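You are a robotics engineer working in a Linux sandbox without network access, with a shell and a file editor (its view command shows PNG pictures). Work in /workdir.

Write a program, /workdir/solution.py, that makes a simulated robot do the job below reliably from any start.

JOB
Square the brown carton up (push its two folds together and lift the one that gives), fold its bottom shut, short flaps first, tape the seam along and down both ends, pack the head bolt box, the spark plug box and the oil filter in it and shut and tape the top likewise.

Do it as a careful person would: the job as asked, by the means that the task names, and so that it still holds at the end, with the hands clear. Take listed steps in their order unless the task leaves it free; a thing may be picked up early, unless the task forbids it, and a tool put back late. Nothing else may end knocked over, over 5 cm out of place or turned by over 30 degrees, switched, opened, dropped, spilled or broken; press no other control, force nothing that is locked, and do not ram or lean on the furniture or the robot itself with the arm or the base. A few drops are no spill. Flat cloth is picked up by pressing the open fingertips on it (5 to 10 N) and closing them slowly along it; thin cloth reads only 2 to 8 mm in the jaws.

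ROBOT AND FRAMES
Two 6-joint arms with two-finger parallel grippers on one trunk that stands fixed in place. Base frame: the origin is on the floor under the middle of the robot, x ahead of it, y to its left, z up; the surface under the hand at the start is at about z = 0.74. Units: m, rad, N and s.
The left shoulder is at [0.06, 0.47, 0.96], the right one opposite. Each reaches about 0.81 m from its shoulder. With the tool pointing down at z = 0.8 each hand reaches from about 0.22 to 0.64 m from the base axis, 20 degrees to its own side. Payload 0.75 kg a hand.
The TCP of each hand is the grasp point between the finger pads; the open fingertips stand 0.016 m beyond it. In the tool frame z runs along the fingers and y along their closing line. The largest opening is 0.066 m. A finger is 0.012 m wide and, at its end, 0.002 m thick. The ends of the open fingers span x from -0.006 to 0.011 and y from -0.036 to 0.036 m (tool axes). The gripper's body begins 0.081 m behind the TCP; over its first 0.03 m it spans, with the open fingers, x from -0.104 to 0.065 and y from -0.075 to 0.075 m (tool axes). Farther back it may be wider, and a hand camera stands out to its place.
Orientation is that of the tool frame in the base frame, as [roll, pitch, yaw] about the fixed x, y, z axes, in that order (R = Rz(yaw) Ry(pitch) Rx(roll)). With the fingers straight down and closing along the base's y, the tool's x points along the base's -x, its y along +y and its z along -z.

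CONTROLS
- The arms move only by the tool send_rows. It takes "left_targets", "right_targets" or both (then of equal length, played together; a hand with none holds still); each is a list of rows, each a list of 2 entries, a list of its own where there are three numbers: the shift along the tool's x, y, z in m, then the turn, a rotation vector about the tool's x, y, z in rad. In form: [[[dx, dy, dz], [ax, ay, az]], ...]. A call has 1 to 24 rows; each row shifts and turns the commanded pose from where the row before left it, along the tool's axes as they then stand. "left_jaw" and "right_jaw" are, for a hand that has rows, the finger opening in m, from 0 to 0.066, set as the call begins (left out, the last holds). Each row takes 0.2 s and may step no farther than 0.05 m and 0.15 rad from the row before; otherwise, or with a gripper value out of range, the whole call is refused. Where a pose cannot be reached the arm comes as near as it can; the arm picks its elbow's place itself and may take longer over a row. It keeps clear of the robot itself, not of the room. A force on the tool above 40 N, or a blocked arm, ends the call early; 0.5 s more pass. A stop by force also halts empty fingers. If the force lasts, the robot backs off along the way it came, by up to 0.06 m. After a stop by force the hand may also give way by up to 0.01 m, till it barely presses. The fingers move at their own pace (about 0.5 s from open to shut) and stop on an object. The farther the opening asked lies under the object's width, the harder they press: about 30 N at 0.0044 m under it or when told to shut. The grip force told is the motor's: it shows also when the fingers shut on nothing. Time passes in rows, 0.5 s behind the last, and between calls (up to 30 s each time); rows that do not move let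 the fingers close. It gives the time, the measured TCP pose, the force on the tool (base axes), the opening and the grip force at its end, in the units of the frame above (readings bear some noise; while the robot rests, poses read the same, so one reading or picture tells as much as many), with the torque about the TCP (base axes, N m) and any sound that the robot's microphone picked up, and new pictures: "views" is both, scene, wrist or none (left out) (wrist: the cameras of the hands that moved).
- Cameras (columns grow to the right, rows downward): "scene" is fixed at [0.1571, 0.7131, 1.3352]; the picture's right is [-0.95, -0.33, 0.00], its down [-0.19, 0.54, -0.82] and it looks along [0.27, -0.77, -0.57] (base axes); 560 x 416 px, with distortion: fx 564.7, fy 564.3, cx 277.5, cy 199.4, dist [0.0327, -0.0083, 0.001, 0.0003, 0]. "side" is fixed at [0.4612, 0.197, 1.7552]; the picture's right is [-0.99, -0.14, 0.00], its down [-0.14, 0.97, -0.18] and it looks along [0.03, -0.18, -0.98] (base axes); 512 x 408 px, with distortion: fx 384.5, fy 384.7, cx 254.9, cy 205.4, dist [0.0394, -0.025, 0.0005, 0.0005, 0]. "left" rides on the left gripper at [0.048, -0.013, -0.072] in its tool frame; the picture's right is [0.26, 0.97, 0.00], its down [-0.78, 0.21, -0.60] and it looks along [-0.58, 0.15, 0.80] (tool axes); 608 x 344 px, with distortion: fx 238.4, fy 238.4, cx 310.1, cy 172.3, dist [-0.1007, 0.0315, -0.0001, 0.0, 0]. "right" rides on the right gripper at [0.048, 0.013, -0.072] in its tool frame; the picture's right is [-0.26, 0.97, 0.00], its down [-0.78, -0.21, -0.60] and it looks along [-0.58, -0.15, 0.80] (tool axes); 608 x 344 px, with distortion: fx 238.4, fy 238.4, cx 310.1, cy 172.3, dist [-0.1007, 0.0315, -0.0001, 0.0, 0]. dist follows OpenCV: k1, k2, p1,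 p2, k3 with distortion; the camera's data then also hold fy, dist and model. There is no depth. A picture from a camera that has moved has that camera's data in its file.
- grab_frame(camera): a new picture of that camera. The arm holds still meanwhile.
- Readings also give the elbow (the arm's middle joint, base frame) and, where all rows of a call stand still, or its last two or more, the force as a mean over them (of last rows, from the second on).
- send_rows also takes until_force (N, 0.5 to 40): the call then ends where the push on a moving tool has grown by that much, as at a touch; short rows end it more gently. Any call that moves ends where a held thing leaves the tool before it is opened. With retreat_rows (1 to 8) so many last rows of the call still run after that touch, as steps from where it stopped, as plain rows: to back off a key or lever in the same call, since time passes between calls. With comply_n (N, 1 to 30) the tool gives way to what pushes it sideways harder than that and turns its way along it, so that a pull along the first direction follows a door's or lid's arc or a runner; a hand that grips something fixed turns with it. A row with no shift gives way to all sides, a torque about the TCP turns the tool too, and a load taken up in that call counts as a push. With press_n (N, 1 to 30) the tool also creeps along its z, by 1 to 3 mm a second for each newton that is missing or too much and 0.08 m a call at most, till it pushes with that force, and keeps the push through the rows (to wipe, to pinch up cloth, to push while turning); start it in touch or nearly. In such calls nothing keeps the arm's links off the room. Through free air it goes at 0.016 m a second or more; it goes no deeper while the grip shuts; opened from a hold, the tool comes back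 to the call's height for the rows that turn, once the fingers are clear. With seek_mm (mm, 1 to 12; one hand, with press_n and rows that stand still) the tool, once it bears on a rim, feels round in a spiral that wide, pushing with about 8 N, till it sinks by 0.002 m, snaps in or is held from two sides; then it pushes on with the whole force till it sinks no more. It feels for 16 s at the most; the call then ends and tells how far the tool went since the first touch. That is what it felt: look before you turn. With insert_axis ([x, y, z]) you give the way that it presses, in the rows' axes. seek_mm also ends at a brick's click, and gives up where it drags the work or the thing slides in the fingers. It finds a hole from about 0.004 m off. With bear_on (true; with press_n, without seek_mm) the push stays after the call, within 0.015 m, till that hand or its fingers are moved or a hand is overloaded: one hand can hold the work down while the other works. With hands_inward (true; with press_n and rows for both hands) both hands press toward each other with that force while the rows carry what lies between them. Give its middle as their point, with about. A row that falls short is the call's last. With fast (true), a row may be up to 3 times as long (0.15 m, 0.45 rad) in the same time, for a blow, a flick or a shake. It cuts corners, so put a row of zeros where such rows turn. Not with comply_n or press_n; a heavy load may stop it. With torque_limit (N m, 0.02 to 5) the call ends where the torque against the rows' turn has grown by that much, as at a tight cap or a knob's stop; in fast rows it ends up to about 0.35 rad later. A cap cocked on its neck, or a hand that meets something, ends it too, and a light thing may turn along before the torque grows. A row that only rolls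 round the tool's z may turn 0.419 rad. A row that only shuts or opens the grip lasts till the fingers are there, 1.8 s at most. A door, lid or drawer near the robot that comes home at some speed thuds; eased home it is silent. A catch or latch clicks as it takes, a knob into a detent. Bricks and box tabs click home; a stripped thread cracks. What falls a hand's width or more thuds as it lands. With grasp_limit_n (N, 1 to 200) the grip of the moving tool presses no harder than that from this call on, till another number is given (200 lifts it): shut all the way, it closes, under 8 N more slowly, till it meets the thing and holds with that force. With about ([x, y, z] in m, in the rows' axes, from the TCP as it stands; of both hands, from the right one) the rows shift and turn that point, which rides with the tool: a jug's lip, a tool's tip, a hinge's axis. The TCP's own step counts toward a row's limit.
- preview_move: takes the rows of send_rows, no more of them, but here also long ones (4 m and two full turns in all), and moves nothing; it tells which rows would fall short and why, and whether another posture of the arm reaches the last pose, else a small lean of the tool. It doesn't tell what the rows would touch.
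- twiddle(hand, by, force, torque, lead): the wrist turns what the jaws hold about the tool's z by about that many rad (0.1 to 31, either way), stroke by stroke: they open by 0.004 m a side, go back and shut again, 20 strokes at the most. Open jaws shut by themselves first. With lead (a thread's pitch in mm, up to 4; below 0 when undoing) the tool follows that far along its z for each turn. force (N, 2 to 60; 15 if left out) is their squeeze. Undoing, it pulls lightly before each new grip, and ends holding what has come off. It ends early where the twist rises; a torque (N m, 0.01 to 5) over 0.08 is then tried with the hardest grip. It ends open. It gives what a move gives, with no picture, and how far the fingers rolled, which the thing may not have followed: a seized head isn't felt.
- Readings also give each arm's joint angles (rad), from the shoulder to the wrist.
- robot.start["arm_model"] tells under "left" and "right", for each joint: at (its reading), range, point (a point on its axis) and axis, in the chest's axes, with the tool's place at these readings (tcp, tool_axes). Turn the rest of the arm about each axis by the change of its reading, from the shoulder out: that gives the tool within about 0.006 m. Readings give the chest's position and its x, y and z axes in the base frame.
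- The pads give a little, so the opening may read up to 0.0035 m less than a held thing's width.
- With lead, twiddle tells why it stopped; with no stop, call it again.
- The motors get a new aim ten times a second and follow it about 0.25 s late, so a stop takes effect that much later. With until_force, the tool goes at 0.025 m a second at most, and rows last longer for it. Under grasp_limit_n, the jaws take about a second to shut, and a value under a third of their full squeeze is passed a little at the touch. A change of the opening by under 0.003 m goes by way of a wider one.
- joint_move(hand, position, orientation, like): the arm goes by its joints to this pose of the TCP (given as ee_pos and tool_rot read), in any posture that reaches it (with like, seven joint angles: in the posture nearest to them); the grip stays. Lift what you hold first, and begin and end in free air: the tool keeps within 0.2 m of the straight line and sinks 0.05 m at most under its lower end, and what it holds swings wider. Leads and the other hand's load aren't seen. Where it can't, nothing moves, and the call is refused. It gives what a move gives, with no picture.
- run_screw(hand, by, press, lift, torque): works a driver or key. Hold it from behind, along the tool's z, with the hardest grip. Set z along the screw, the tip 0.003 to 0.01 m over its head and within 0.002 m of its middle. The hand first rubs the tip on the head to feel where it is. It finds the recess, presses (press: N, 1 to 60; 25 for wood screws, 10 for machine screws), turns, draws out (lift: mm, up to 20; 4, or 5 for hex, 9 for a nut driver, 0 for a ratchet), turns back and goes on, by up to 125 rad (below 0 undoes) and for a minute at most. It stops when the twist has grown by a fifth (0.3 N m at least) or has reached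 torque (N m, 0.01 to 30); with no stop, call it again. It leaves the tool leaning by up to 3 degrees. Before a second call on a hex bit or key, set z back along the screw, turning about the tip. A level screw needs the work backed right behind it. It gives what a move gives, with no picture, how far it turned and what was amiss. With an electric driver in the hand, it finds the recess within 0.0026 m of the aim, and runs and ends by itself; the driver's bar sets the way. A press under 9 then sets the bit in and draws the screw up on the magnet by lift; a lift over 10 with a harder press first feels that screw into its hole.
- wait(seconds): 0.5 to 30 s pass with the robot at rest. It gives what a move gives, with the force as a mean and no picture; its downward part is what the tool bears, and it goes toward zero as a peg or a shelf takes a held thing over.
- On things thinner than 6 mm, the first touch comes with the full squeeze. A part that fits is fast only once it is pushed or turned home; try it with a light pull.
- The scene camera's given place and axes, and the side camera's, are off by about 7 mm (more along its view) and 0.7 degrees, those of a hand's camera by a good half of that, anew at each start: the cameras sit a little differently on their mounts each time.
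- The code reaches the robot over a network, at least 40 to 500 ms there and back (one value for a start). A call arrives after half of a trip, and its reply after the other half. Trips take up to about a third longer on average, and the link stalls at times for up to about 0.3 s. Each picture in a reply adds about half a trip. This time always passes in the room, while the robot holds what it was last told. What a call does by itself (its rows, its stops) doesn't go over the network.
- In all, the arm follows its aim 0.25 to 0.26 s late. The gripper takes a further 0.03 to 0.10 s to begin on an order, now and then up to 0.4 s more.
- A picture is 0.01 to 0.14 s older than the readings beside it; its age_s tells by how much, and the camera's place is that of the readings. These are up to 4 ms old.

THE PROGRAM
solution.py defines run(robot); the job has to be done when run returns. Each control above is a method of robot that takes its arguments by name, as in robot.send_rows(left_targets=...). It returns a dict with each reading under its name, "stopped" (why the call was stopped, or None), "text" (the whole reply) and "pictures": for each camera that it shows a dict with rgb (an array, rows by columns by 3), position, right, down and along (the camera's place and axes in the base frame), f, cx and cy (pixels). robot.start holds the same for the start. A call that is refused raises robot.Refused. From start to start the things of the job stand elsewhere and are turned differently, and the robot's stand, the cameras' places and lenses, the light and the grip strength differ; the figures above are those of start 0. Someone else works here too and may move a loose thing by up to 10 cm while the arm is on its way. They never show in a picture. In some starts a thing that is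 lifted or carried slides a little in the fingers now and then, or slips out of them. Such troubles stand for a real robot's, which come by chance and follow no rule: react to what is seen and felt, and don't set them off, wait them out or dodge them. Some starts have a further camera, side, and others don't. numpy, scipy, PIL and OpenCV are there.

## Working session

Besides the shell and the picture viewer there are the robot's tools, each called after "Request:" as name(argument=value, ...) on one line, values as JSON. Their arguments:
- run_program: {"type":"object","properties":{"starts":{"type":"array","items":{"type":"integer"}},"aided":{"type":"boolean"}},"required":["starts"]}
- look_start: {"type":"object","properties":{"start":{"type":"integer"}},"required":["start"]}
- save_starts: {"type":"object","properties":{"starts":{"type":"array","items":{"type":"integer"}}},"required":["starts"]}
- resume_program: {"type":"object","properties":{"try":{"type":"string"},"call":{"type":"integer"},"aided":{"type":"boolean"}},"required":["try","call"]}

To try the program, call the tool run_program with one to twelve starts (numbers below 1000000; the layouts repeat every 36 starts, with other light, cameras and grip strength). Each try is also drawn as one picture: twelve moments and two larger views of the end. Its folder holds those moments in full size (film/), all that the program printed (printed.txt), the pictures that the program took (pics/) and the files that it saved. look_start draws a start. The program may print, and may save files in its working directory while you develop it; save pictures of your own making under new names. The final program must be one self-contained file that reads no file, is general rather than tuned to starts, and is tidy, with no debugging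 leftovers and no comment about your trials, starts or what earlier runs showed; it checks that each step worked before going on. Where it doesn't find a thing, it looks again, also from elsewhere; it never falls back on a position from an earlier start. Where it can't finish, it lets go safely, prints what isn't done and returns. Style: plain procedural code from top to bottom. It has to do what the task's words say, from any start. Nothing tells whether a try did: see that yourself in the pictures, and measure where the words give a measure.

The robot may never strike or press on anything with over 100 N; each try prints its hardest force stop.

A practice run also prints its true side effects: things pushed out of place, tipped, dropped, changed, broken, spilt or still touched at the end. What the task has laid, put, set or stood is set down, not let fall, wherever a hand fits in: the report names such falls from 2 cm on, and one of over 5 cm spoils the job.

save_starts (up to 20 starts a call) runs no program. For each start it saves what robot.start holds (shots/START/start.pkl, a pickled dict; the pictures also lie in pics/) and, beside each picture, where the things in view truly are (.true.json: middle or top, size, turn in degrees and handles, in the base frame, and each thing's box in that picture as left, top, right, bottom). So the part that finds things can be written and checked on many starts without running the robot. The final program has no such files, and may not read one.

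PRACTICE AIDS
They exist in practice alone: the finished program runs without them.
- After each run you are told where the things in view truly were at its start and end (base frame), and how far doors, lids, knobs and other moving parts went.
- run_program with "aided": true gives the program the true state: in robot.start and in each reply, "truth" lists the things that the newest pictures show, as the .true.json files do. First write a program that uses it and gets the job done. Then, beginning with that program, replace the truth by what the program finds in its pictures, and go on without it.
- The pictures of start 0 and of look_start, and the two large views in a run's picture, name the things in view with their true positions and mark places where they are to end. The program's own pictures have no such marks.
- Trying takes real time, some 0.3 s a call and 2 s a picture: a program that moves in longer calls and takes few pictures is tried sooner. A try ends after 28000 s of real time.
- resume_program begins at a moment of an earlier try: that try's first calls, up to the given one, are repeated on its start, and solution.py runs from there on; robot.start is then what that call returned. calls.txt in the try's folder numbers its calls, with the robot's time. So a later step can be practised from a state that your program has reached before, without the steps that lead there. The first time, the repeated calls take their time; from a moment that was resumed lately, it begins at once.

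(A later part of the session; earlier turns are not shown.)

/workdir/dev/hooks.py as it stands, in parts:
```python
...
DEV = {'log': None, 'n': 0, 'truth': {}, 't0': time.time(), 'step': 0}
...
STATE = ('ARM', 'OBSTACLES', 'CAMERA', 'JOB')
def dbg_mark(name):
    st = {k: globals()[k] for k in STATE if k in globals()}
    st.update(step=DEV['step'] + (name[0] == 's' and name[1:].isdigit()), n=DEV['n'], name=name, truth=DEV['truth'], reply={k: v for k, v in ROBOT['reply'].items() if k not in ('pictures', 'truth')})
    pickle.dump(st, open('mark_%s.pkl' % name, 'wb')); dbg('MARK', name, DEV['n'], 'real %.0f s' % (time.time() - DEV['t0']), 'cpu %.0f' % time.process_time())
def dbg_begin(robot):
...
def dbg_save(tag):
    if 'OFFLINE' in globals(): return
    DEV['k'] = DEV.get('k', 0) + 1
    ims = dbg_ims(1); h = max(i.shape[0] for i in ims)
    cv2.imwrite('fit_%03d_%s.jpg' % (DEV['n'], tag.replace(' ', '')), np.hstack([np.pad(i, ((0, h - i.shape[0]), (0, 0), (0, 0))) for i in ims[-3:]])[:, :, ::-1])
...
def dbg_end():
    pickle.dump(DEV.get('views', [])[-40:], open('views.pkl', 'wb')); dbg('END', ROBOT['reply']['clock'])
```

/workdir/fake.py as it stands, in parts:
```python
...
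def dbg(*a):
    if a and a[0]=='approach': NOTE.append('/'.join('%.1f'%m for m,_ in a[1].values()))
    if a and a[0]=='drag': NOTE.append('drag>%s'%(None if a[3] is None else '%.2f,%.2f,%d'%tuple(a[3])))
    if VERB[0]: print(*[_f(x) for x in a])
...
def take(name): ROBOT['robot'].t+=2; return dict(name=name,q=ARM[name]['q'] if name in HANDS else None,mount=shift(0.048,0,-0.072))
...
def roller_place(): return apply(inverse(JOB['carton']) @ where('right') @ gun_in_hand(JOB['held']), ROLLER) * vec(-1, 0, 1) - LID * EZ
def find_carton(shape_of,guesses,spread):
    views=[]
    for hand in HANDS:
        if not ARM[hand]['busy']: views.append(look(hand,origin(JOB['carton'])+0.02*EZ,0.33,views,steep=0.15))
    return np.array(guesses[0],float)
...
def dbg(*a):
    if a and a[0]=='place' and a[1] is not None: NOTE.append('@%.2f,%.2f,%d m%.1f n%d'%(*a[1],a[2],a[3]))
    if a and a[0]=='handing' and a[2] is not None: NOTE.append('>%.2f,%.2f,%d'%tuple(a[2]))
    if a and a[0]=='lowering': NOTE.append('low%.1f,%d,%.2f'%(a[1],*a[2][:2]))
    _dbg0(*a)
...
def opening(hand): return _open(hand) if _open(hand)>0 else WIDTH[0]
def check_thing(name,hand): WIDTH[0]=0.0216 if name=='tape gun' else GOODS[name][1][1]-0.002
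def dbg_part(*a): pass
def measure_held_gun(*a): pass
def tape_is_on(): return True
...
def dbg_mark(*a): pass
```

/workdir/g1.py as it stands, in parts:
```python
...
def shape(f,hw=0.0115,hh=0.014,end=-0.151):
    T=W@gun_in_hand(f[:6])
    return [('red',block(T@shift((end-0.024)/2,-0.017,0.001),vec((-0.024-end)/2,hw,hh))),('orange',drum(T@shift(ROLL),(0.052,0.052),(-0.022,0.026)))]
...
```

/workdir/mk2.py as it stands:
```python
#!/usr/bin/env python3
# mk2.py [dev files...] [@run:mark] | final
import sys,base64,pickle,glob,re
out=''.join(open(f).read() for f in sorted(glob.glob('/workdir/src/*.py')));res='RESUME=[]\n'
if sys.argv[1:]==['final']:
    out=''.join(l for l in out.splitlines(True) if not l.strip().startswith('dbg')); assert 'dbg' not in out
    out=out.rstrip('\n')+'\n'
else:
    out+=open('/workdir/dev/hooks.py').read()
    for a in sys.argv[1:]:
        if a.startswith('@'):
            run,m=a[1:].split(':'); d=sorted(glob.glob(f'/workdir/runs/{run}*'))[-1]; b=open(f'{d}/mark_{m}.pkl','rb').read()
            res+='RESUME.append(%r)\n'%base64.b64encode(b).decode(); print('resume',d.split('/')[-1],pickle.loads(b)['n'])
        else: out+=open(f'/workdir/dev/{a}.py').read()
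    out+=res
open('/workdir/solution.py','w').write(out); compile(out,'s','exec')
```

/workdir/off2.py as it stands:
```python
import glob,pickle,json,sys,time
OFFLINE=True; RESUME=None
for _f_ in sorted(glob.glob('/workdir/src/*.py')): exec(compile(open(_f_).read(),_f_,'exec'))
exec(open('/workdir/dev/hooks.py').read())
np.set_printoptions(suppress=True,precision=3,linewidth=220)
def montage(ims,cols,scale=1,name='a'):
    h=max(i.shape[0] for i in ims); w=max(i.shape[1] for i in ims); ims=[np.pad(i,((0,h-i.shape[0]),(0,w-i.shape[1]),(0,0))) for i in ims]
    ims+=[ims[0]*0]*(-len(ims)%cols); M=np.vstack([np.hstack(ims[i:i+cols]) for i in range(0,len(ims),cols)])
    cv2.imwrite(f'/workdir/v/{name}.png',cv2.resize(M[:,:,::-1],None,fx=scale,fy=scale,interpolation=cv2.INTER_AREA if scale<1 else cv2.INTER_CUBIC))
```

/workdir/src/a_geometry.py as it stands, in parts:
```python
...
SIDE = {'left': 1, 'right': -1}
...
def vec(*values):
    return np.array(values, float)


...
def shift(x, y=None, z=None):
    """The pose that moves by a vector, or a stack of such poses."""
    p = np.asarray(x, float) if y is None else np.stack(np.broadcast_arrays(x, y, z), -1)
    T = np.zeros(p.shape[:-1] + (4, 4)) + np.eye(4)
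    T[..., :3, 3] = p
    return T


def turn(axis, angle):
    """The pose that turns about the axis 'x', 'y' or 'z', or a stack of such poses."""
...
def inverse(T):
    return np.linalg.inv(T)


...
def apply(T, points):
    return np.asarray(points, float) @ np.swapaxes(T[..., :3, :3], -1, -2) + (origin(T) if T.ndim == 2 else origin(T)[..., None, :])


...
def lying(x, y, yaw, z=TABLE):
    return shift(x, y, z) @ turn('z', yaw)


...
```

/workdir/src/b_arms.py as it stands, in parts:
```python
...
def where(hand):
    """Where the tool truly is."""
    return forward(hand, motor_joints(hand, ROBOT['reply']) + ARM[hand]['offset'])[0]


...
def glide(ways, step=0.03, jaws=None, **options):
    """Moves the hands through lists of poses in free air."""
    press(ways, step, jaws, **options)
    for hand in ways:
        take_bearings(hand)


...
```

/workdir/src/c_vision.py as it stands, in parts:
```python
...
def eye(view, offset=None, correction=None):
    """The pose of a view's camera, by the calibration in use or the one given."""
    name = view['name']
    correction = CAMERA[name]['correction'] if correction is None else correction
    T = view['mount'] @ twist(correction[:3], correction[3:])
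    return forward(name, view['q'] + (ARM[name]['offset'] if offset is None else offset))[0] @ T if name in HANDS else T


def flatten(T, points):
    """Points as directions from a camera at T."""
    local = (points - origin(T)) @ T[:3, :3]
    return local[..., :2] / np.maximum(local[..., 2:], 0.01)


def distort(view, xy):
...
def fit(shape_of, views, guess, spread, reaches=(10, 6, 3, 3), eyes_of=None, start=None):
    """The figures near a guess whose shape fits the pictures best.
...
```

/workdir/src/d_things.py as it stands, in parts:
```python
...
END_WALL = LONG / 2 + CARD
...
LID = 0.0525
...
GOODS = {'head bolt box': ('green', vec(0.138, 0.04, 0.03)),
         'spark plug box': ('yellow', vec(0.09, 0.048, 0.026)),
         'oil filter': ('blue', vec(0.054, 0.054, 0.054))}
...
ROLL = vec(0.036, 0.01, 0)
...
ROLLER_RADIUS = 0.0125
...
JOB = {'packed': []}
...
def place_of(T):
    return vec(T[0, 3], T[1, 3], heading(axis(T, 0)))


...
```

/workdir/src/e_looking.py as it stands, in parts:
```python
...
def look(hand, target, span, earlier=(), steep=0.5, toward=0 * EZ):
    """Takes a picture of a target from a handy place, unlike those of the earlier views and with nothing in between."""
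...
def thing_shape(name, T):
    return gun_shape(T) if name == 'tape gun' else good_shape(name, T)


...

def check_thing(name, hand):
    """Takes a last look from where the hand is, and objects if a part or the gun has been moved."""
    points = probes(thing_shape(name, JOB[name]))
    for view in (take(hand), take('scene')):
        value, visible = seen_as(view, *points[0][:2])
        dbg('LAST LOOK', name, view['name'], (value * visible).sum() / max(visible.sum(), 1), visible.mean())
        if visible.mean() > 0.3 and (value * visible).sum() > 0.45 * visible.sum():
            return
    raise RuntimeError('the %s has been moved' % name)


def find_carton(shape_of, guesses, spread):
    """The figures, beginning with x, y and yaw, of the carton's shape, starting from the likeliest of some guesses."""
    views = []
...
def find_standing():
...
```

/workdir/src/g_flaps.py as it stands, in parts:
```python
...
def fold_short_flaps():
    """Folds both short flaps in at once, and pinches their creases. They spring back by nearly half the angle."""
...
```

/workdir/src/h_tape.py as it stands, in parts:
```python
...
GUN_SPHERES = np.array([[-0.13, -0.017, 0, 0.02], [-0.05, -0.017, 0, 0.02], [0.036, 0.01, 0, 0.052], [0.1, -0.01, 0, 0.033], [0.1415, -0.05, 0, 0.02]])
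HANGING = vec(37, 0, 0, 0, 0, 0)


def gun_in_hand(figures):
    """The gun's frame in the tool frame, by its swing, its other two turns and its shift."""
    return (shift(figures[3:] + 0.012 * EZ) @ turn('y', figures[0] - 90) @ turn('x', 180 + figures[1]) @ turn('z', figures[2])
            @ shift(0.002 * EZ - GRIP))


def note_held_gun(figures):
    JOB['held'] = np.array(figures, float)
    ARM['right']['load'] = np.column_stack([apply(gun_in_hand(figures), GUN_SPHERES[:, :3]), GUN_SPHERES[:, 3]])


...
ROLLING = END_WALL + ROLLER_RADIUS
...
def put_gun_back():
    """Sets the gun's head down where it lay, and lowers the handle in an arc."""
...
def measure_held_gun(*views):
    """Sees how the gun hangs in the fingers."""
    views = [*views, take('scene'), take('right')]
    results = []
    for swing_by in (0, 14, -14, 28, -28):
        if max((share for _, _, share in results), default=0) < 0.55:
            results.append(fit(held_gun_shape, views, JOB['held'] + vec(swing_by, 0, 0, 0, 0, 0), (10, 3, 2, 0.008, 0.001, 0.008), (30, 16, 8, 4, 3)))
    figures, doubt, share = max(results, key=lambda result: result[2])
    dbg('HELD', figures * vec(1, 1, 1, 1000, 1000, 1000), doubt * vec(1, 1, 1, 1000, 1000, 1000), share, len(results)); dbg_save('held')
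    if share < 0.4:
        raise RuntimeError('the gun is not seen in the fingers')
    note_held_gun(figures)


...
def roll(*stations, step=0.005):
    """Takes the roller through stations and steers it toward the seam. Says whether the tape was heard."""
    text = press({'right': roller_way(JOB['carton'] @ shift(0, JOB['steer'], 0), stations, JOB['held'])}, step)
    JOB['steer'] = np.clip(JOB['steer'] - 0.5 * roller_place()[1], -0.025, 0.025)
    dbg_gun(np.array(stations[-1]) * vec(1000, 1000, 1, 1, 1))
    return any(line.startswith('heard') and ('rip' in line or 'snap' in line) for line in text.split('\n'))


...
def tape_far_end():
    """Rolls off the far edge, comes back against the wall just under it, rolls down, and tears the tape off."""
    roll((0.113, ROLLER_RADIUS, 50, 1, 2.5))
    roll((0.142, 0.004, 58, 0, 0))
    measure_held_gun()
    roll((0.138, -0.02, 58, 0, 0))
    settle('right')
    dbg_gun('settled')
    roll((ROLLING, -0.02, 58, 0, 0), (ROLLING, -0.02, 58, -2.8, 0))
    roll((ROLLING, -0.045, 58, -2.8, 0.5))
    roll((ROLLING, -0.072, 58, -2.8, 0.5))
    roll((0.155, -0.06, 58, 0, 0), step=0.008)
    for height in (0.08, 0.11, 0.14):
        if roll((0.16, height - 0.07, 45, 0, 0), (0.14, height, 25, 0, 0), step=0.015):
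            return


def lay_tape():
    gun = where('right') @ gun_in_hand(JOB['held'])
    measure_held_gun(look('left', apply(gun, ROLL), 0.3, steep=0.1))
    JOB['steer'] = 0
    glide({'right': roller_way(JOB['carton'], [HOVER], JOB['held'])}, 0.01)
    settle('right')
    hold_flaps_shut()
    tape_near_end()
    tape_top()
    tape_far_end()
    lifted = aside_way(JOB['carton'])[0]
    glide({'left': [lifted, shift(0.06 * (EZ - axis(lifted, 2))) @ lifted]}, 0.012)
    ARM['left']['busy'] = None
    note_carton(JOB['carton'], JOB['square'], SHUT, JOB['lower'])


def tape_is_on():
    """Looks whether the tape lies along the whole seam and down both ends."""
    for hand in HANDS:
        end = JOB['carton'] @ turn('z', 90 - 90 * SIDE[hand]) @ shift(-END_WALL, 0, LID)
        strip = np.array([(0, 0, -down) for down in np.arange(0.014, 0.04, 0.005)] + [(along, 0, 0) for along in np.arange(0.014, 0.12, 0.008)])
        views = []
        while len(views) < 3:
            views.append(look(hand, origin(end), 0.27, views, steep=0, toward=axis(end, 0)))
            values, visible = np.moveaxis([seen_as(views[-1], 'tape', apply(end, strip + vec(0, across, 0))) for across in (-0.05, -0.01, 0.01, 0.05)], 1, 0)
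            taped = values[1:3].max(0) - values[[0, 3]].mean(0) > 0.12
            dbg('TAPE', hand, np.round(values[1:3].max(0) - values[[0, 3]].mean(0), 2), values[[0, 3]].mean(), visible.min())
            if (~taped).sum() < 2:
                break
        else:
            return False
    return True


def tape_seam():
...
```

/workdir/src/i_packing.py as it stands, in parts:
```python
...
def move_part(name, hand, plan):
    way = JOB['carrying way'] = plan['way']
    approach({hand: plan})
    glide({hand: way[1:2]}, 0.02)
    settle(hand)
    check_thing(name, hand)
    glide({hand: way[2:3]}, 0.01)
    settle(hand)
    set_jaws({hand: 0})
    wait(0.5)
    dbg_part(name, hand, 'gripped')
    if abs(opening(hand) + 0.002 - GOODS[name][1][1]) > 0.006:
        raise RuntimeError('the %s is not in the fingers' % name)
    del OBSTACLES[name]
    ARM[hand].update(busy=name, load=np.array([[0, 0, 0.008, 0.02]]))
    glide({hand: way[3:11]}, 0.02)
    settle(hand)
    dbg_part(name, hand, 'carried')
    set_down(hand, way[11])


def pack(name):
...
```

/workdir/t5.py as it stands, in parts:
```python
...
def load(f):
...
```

View /workdir/runs/072_start0/film.png

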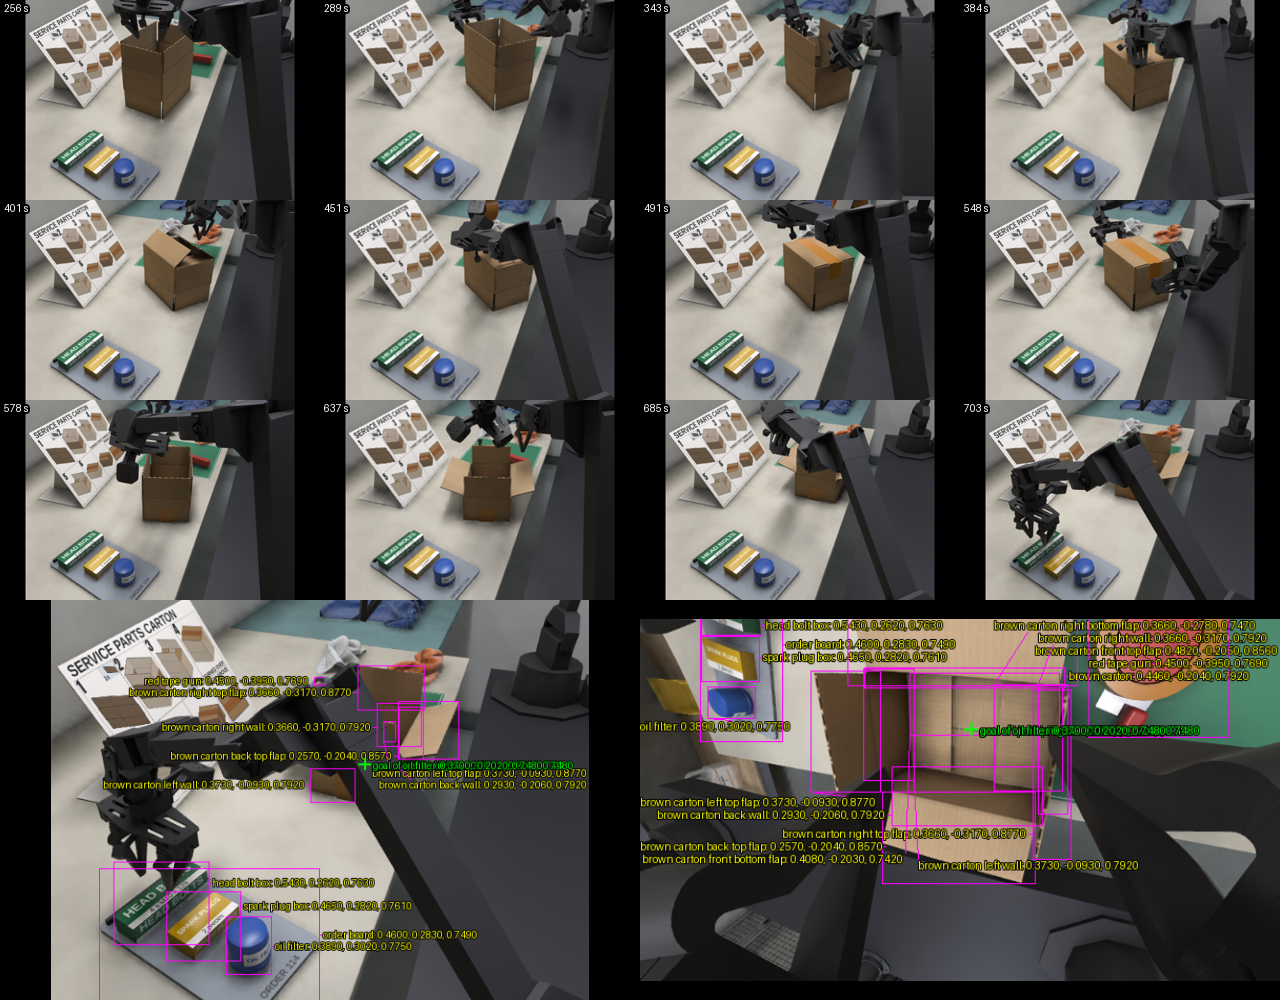

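```bash
cd /workdir && ls runs/072_start0/pics | awk -F_ '$1>=285 && $1<=300' | grep png | tr '\n' ' '; ls runs/072_start0/*.jpg | xargs -n1 basename | tr '\n' ' '; cat mont.py
```

```text
286_side.png 288_side.png 290_side.png 292_side.png 294_side.png 295_scene.png 296_right.png 298_side.png fit_202_tapegun.jpg fit_220_held.jpg fit_226_check.jpg fit_256_held.jpg fit_275_held.jpg fit_280_held.jpg fit_290_tapegun.jpg fit_295_carton.jpg fit_308_check.jpg fit_323_carton.jpg fit_335_check.jpg fit_349_carton.jpg fit_358_check.jpg fit_370_carton.jpg fit_372_headboltbox.jpg import sys, cv2, numpy as np
def mont(files, out, cols=3, scale=1.0, labels=True):
    ims=[]
    for f in files:
        im=cv2.imread(f)
        if im is None: continue
        if scale!=1: im=cv2.resize(im,None,fx=scale,fy=scale,interpolation=cv2.INTER_CUBIC if scale>1 else cv2.INTER_AREA)
        if labels:
            lab='/'.join(f.split('/')[-3:]).replace('/pics','').replace('.png','')
            cv2.putText(im,lab,(3,14),0,0.45,(0,0,0),3);cv2.putText(im,lab,(3,14),0,0.45,(0,255,255),1)
        ims.append(im)
    h=max(i.shape[0] for i in ims); w=max(i.shape[1] for i in ims)
    cols=min(cols,len(ims))
    rows=(len(ims)+cols-1)//cols
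    M=np.zeros((rows*h,cols*w,3),np.uint8)
    for k,im in enumerate(ims):
        r,c=divmod(k,cols); M[r*h:r*h+im.shape[0],c*w:c*w+im.shape[1]]=im
    cv2.imwrite(out,M)
if __name__=='__main__':
    mont(sys.argv[4:],sys.argv[1],int(sys.argv[2]),float(sys.argv[3]))
```

```bash
cd /workdir && cat > t10.py <<'E'
exec(open('/workdir/off2.py').read())
V=pickle.load(open('runs/072_start0/views.pkl','rb')); print([(v['n'],v['name']) for v in V])
E
python3 t10.py; sed -n 290,302p runs/072_start0/calls.txt | cut -c1-100; ls runs/072_start0/pics | grep png | tail -60 | tr '\n' ' '
```

```text
[(205, 'right'), (206, 'scene'), (218, 'left'), (219, 'scene'), (220, 'right'), (225, 'left'), (226, 'scene'), (255, 'scene'), (256, 'right'), (274, 'scene'), (275, 'right'), (279, 'scene'), (280, 'right'), (290, 'right'), (292, 'left'), (294, 'right'), (295, 'scene'), (297, 'left'), (299, 'right'), (306, 'left'), (307, 'right'), (308, 'scene'), (320, 'left'), (322, 'right'), (323, 'scene'), (333, 'left'), (334, 'right'), (335, 'scene'), (346, 'left'), (348, 'right'), (349, 'scene'), (356, 'left'), (357, 'right'), (358, 'scene'), (367, 'left'), (369, 'right'), (370, 'scene'), (372, 'left'), (379, 'left'), (380, 'scene')]
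290 519.5 s grab_frame
291 522.1 s send_rows
292 522.2 s grab_frame
293 524.8 s send_rows
294 524.8 s grab_frame
295 524.9 s grab_frame
296 527.2 s send_rows
297 527.3 s grab_frame
298 529.7 s send_rows
299 529.8 s grab_frame
300 537.9 s send_rows
301 539.7 s send_rows
302 542.6 s send_rows
264_left.png 265_scene.png 267_side.png 269_side.png 271_side.png 273_side.png 275_side.png 277_side.png 279_side.png 284_side.png 286_side.png 288_side.png 290_side.png 292_side.png 294_side.png 295_scene.png 296_right.png 298_side.png 302_side.png 304_side.png 306_side.png 308_side.png 310_side.png 312_side.png 314_scene.png 315_right.png 319_scene.png 320_right.png 326_side.png 330_right.png 332_left.png 334_right.png 335_scene.png 337_left.png 339_right.png 346_left.png 347_right.png 348_scene.png 354_side.png 360_left.png 363_right.png 364_scene.png 374_left.png 375_right.png 376_scene.png 379_side.png 383_side.png 388_left.png 390_right.png 391_scene.png 398_left.png 399_right.png 400_scene.png 404_side.png 409_left.png 411_right.png 412_scene.png 414_left.png 421_left.png 422_scene.png 
```

```bash
cd /workdir && python3 mont.py v/a.png 2 1 runs/072_start0/pics/337_left.png runs/072_start0/pics/339_right.png runs/072_start0/fit_256_held.jpg 2>&1; python3 - <<'E'
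import cv2,numpy as np
d='/workdir/runs/072_start0/'
a=np.hstack([cv2.imread(d+'pics/337_left.png'),cv2.imread(d+'pics/339_right.png')]); b=cv2.imread(d+'fit_256_held.jpg'); b=np.pad(b,((0,0),(0,a.shape[1]-b.shape[1]),(0,0)))
cv2.imwrite('/workdir/v/a.png',np.vstack([a,b]))
E
```

```text
(no output)
```

View /workdir/v/a.png

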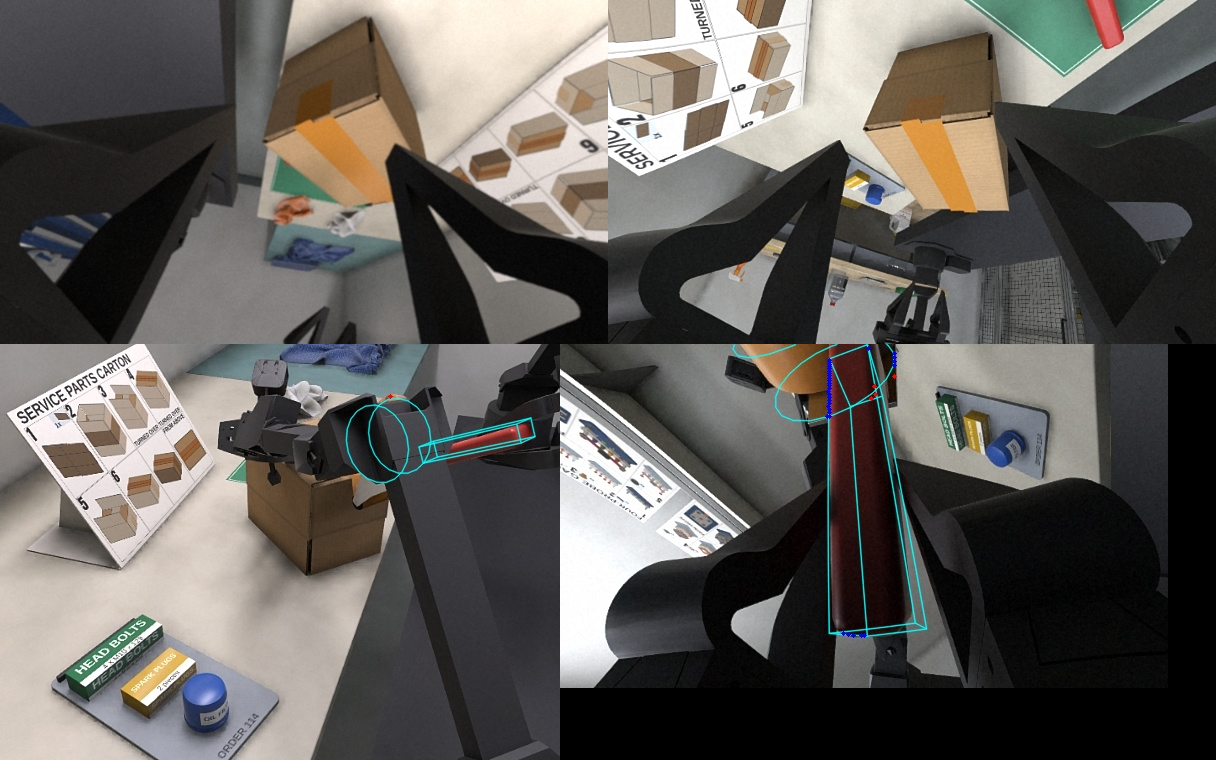

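```bash
cd /workdir && cat > t10.py <<'E'
exec(open('/workdir/off2.py').read())
d='runs/072_start0/'
V={v['n']:v for v in pickle.load(open(d+'views.pkl','rb'))}
st=pickle.load(open(d+'mark_s3.pkl','rb'))
for k in STATE: globals()[k].clear(); globals()[k].update(st[k])
ims=[]
for hand,n in (('left',297),('right',299)):
    v=dict(V[n],colours={}); end=JOB['carton']@turn('z',90-90*SIDE[hand])@shift(-END_WALL,0,LID)
    a,s=np.meshgrid(np.arange(-0.085,0.085,0.0005),np.arange(0.1,-0.11,-0.0005))
    P=np.stack([np.maximum(s,0),a,np.minimum(s,0)],-1); px=distort(v,flatten(eye(v),apply(end,P.reshape(-1,3)))).reshape(*a.shape,2).astype(np.float32)
    im=cv2.remap(v['rgb'],px[...,0],px[...,1],cv2.INTER_CUBIC); im=np.clip(im*1.3,0,255).astype(np.uint8)
    for k in range(0,420,20): im[k,:12 if k%100 else 30]=(0,255,255)
    ims.append(im)
montage(ims,2)
E
python3 t10.py; grep -A3 -B3 -- "-134.5" runs/072_start0/log.txt | cut -c1-170
```

```text
  .227 t431 l [ 0.369 -0.131  0.938] e[ 3 -9 45] r[-4 -2  1] F[ 0  0 20] g65.7
## straddled (0.336 -0.207 0.866) -40 90 bB=90 bT=0 bw=92 fB=90 lB=97 lT=0 lw=87 rB=95
  .229 t432 r [ 0.552 -0.3    1.086] e[0 1 0] r[0 0 0] F[19  2  1] g21.7
## [-134.5  -68.   -12.     0.     0. ] (0.336 -0.207 0.866) -40 90 bB=90 bT=0 bw=92 fB=90 lB=97 lT=0 lw=87 rB=95
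   gun in tool c [ 60. -12.  91.] h [ 4.  5. 16.] roller true [-135.   -2.  -70.] model [-135.    0.  -69.] lean -12 model -12 142 90
  .231 t436 r [ 0.541 -0.298  1.127] e[ 4 -8  1] r[-2 -2  0] F[-13  -4 -13] g22.6 heard: rip
## [-126.5  -30.   -12.     2.6   -1. ] (0.336 -0.207 0.866) -40 90 bB=90 bT=0 bw=92 fB=90 lB=97 lT=0 lw=87 rB=95
```

View /workdir/v/a.png

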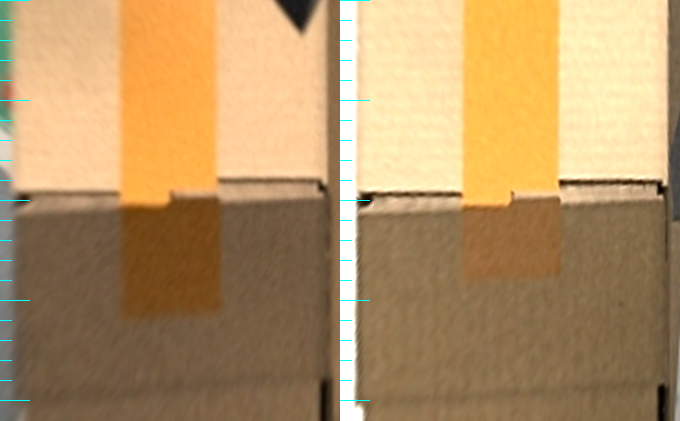

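```bash
cd /workdir && cat > t10.py <<'E'
exec(open('/workdir/off2.py').read())
d='runs/072_start0/'
V={v['n']:v for v in pickle.load(open(d+'views.pkl','rb'))}
ims=[]
for m,ns in (('s3',(292,294,306,307)),('s4',(320,322)),('s5',(367,369))):
  st=pickle.load(open(d+'mark_%s.pkl'%m,'rb'))
  for k in STATE: globals()[k].clear(); globals()[k].update(st[k])
  for n in ns:
    v=dict(V[n],colours={}); hand=v['name']; end=JOB['carton']@turn('z',90-90*SIDE[hand])@shift(-END_WALL,0,LID)
    a,s=np.meshgrid(np.arange(-0.075,0.075,0.001),np.arange(0.03,-0.11,-0.001))
    P=np.stack([np.maximum(s,0),a,np.minimum(s,0)],-1); px=distort(v,flatten(eye(v),apply(end,P.reshape(-1,3)))).reshape(*a.shape,2).astype(np.float32)
    im=cv2.remap(v['rgb'],px[...,0],px[...,1],cv2.INTER_CUBIC); im=np.clip(im*1.3,0,255).astype(np.uint8)
    cv2.putText(im,hand[0]+str(n),(2,12),0,0.4,(0,255,255)); ims.append(im)
montage(ims,8)
E
python3 t10.py
```

```text
(no output)
```

View /workdir/v/a.png

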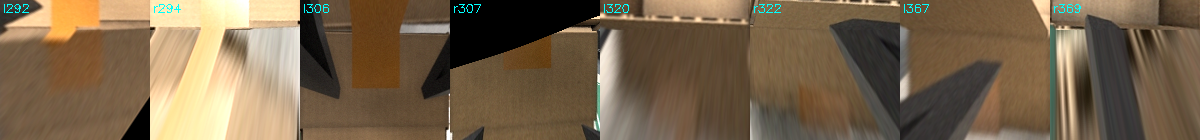

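```bash
cd /workdir && cat > ed.py <<'E'
def sub(p,*pairs):
    p='/workdir/'+(p if '/' in p or p.endswith('.py') else __import__('glob').glob('/workdir/src/%s_*.py'%p)[0][9:])
    s=open(p).read()
    for a,b in pairs:
        if isinstance(a,tuple):
            i=s.index(a[0]); j=s.index(a[1],i+1) if a[1] else len(s); s=s[:i]+b+s[j:]
        else:
            assert s.count(a)==1,(p,a,s.count(a))
            s=s.replace(a,b)
    open(p,'w').write(s)
E
python3 - <<'E'
exec(open('/workdir/ed.py').read())
sub('h',("""    roll((0.142, 0.004, 58, 0, 0))
    measure_held_gun()
""","""    note_held_gun(JOB['held'] + SAG)
    roll((0.142, 0.004, 58, 0, 0))
"""),("HANGING = vec(37, 0, 0, 0, 0, 0)\n","HANGING = vec(37, 0, 0, 0, 0, 0)\nSAG = vec(0, 0, -4.5, 0, 0, 0)\n"),
("""    if share < 0.4:
        raise RuntimeError('the gun is not seen in the fingers')
    note_held_gun(figures)
""","""    if share > 0.55:
        note_held_gun(figures)
    return share > 0.55
"""),('"""Sees how the gun hangs in the fingers."""','"""Sees how the gun hangs in the fingers. Says whether that could be seen."""'),
("""    gun = where('right') @ gun_in_hand(JOB['held'])
    measure_held_gun(look('left', apply(gun, ROLL), 0.3, steep=0.1))
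""","""    views = []
    while not (views and measure_held_gun(views[-1])):
        if len(views) == 3:
            raise RuntimeError('the gun is not seen in the fingers')
        views.append(look('left', apply(where('right') @ gun_in_hand(JOB['held']), ROLL), 0.3, views, steep=0.1))
"""))
sub('e',(("def check_thing","def find_carton"),'''def check_thing(name, hand):
    """Takes a last look from where the hand is. Gives the small correction to the place of a part or the gun, or objects."""
    known, height = place_of(JOB[name]), JOB[name][2, 3]
    views = [take(hand), take('scene')]
    for chosen in (views[:1], views):
        place, doubt, share = fit(lambda place: thing_shape(name, lying(*place, height)), chosen, known, (0.004, 0.004, 3), (12, 6, 3))
        dbg('LAST LOOK', name, (place - known) * vec(1000, 1000, 1), doubt * vec(1000, 1000, 1), share); dbg_save('last')
        if share > 0.5 and np.linalg.norm(place[:2] - known[:2]) < 0.009:
            return lying(*place, height) @ inverse(JOB[name])
    raise RuntimeError('the %s has been moved' % name)


'''))
sub('i',("""    check_thing(name, hand)
    glide({hand: way[2:3]}, 0.01)
""","""    way[:4] = check_thing(name, hand) @ way[:4]
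    glide({hand: way[1:3]}, 0.01)
"""))
sub('fake.py',("GOODS[name][1][1]-0.002","GOODS[name][1][1]-0.002; return np.eye(4)"),("def measure_held_gun(*a): pass","def measure_held_gun(*a): return True"))
E
cat > dev/r3.py <<'E'
def tape_near_end():
    lean,push=-12,3.1
    roll((-ROLLING - 0.008, -0.068, lean, 0, 0), step=0.01)
    roll((-ROLLING, -0.068, lean, push, 0))
    for h in (-0.058,-0.048,-0.038,-0.028,-0.018,-0.008): roll((-ROLLING, h, lean, push, -1))
    roll((-ROLLING, -0.002, lean, push, 0))
    roll((-ROLLING + 0.002, 0.007, -10, 2, 0), (-ROLLING + 0.007, ROLLER_RADIUS, -8, 1.5, 0), step=0.003)
    roll((-END_WALL, ROLLER_RADIUS, -5, 1.3, 0.5), (-0.107, ROLLER_RADIUS, -3, 1, 2), step=0.003)
    roll((-0.095, ROLLER_RADIUS, 0, 0.8, 3.5), (-0.06, ROLLER_RADIUS, 10, 0.3, 3.5))
def run(robot):
    at=dbg_begin(robot); JOB.pop('tube',None)
    try:
        if at=='gun3':
            lay_tape(); put_gun_back(); find_standing(); tape_is_on(); dbg_mark('taped')
        else:
            for n in GOODS: pack(n)
            dbg_mark('s8'); fold_short_flaps(); dbg_mark('shorts9'); DEV['step']=9; tape_seam()
    except Exception: dbg(traceback.format_exc())
    dbg_end()
E
./mk2.py r3 @072:gun3 @072:s5
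```

```text
resume 072_start0 217
resume 072_start0 370
```

Request:
resume_program(try="072_start0", call=217, aided=true)

```text
start 0: the program ran to its end; ended at 533 s after 93 calls; force stops 0; side effects: none; picture: runs/073_start0/film.png
truly, at the start (base frame, m): brown carton middle [0.434, -0.055, 0.742], turned -100.0 degrees; head bolt box middle [0.543, 0.262, 0.763], turned -105.0 degrees; brown carton inside top [0.39, -0.047, 0.818], turned -100.0 degrees; spark plug box middle [0.465, 0.282, 0.761], turned -105.0 degrees; oil filter middle [0.389, 0.302, 0.775], turned -105.0 degrees; order board middle [0.46, 0.283, 0.749], turned -105.0 degrees; brown carton back bottom flap middle [0.321, -0.187, 0.751], turned to 0.0 degrees (shut 90.0, open 0.0); brown carton front bottom flap middle [0.346, -0.039, 0.742], turned to 0.0 degrees (shut 90.0, open 0.0); brown carton left bottom flap middle [0.356, -0.005, 0.748], turned to 0.0 degrees (shut 90.0, open 0.0); brown carton back wall middle [0.408, -0.202, 0.751], turned to 178.0 degrees (shut 90.0, open 0.0); brown carton left wall middle [0.44, -0.02, 0.748], turned to 2.0 degrees (shut 90.0, open 0.0); brown carton back top flap middle [0.496, -0.217, 0.751], turned to 0.0 degrees (shut 90.0, open 0.0); brown carton left top flap middle [0.524, -0.035, 0.748], turned to 0.0 degrees (shut 90.0, open 0.0); brown carton front top flap middle [0.521, -0.07, 0.742], turned to 0.0 degrees (shut 90.0, open 0.0)
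truly, at the end (base frame, m): brown carton middle [0.34, -0.212, 0.866], turned -39.0 degrees; head bolt box middle [0.543, 0.262, 0.763], turned -105.0 degrees; brown carton inside top [0.388, -0.152, 0.911], turned -39.0 degrees; spark plug box middle [0.465, 0.282, 0.761], turned -105.0 degrees; oil filter middle [0.389, 0.302, 0.775], turned -105.0 degrees; brown carton right bottom flap middle [0.449, -0.199, 0.91], turned to 95.2 degrees (shut 90.0, open 0.0); brown carton left bottom flap middle [0.332, -0.109, 0.908], turned to 97.4 degrees (shut 90.0, open 0.0); brown carton right wall middle [0.478, -0.224, 0.866], turned to 87.4 degrees (shut 90.0, open 0.0); brown carton left wall middle [0.303, -0.084, 0.866], turned to 87.4 degrees (shut 90.0, open 0.0); brown carton back bottom flap middle [0.417, -0.126, 0.917], turned to 90.4 degrees (shut 90.0, open 0.0); brown carton front bottom flap middle [0.364, -0.182, 0.917], turned to 90.4 degrees (shut 90.0, open 0.0); brown carton back wall middle [0.441, -0.096, 0.866], turned to 92.6 degrees (shut 90.0, open 0.0); red tape gun middle [0.448, -0.396, 0.769], turned -16.0 degrees; brown carton right top flap middle [0.477, -0.224, 0.782], turned to 0.0 degrees (shut 90.0, open 0.0); brown carton left top flap middle [0.303, -0.084, 0.782], turned to -0.0 degrees (shut 90.0, open 0.0); brown carton back top flap middle [0.441, -0.097, 0.778], turned to 0.7 degrees (shut 90.0, open 0.0)
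truly, parts that move: brown carton back bottom flap turns from 90 (shut) to 0 (open) degrees: 0 at the start, 0 to 90.5 on the way, 90.4 at the end; brown carton front bottom flap turns from 90 (shut) to 0 (open) degrees: 0 at the start, 0 to 90.5 on the way, 90.4 at the end; brown carton left bottom flap turns from 90 (shut) to 0 (open) degrees: 0 at the start, 0 to 97.4 on the way, 97.4 at the end; brown carton back wall turns from 90 (shut) to 0 (open) degrees: 178 at the start, 92.6 to 178 on the way, 92.6 at the end; brown carton left wall turns from 90 (shut) to 0 (open) degrees: 2 at the start, 2 to 87.4 on the way, 87.4 at the end; brown carton back top flap turns from 90 (shut) to 0 (open) degrees: 0 at the start, 0 to 0.8 on the way, 0.7 at the end; brown carton left top flap turns from 90 (shut) to 0 (open) degrees: 0 at the start, 0 to 0 on the way, -0 at the end; brown carton front top flap turns from 90 (shut) to 0 (open) degrees: 0 at the start, 0 to 0.8 on the way, 0.5 at the end
```

Request:
resume_program(try="072_start0", call=370, aided=true)

```text
start 0: the program ran to its end; ended at 840 s after 105 calls; force stops 0; side effects: none; picture: runs/074_start0/film.png
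truly, at the start (base frame, m): brown carton middle [0.434, -0.055, 0.742], turned -100.0 degrees; head bolt box middle [0.543, 0.262, 0.763], turned -105.0 degrees; brown carton inside top [0.39, -0.047, 0.818], turned -100.0 degrees; spark plug box middle [0.465, 0.282, 0.761], turned -105.0 degrees; oil filter middle [0.389, 0.302, 0.775], turned -105.0 degrees; order board middle [0.46, 0.283, 0.749], turned -105.0 degrees; brown carton back bottom flap middle [0.321, -0.187, 0.751], turned to 0.0 degrees (shut 90.0, open 0.0); brown carton front bottom flap middle [0.346, -0.039, 0.742], turned to 0.0 degrees (shut 90.0, open 0.0); brown carton left bottom flap middle [0.356, -0.005, 0.748], turned to 0.0 degrees (shut 90.0, open 0.0); brown carton back wall middle [0.408, -0.202, 0.751], turned to 178.0 degrees (shut 90.0, open 0.0); brown carton left wall middle [0.44, -0.02, 0.748], turned to 2.0 degrees (shut 90.0, open 0.0); brown carton back top flap middle [0.496, -0.217, 0.751], turned to 0.0 degrees (shut 90.0, open 0.0); brown carton left top flap middle [0.524, -0.035, 0.748], turned to 0.0 degrees (shut 90.0, open 0.0); brown carton front top flap middle [0.521, -0.07, 0.742], turned to 0.0 degrees (shut 90.0, open 0.0)
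truly, at the end (base frame, m): brown carton middle [0.446, -0.205, 0.792], turned -92.0 degrees; head bolt box middle [0.374, -0.249, 0.762], turned 178.0 degrees; spark plug box middle [0.324, 0.019, 0.753], turned 0.0 degrees; oil filter middle [0.389, 0.302, 0.775], turned -104.0 degrees; brown carton left wall middle [0.373, -0.093, 0.792], turned to 87.4 degrees (shut 90.0, open 0.0); brown carton left top flap middle [0.373, -0.093, 0.877], turned to -0.0 degrees (shut 90.0, open 0.0); brown carton left bottom flap middle [0.373, -0.132, 0.748], turned to 94.1 degrees (shut 90.0, open 0.0); brown carton back wall middle [0.293, -0.206, 0.792], turned to 92.6 degrees (shut 90.0, open 0.0); brown carton back bottom flap middle [0.331, -0.207, 0.742], turned to 90.1 degrees (shut 90.0, open 0.0); brown carton back top flap middle [0.257, -0.205, 0.857], turned to -69.3 degrees (shut 90.0, open 0.0); brown carton front bottom flap middle [0.408, -0.203, 0.742], turned to 90.3 degrees (shut 90.0, open 0.0); brown carton front top flap middle [0.482, -0.206, 0.856], turned to -70.6 degrees (shut 90.0, open 0.0); order board middle [0.46, 0.283, 0.749], turned -104.0 degrees; brown carton right bottom flap middle [0.366, -0.279, 0.746], turned to 89.9 degrees (shut 90.0, open 0.0); brown carton right wall middle [0.366, -0.317, 0.792], turned to 87.4 degrees (shut 90.0, open 0.0); brown carton right top flap middle [0.366, -0.317, 0.877], turned to 0.0 degrees (shut 90.0, open 0.0)
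truly, parts that move: brown carton back bottom flap turns from 90 (shut) to 0 (open) degrees: 0 at the start, 0 to 90.5 on the way, 90.1 at the end; brown carton front bottom flap turns from 90 (shut) to 0 (open) degrees: 0 at the start, 0 to 90.5 on the way, 90.3 at the end; brown carton left bottom flap turns from 90 (shut) to 0 (open) degrees: 0 at the start, 0 to 97.4 on the way, 94.1 at the end; brown carton back wall turns from 90 (shut) to 0 (open) degrees: 178 at the start, 92.5 to 178 on the way, 92.6 at the end; brown carton left wall turns from 90 (shut) to 0 (open) degrees: 2 at the start, 2 to 87.5 on the way, 87.4 at the end; brown carton back top flap turns from 90 (shut) to 0 (open) degrees: 0 at the start, -115.9 to 0.6 on the way, -69.3 at the end; brown carton left top flap turns from 90 (shut) to 0 (open) degrees: 0 at the start, 0 to 0 on the way, -0 at the end; brown carton front top flap turns from 90 (shut) to 0 (open) degrees: 0 at the start, -118.1 to 1.6 on the way, -70.6 at the end
```

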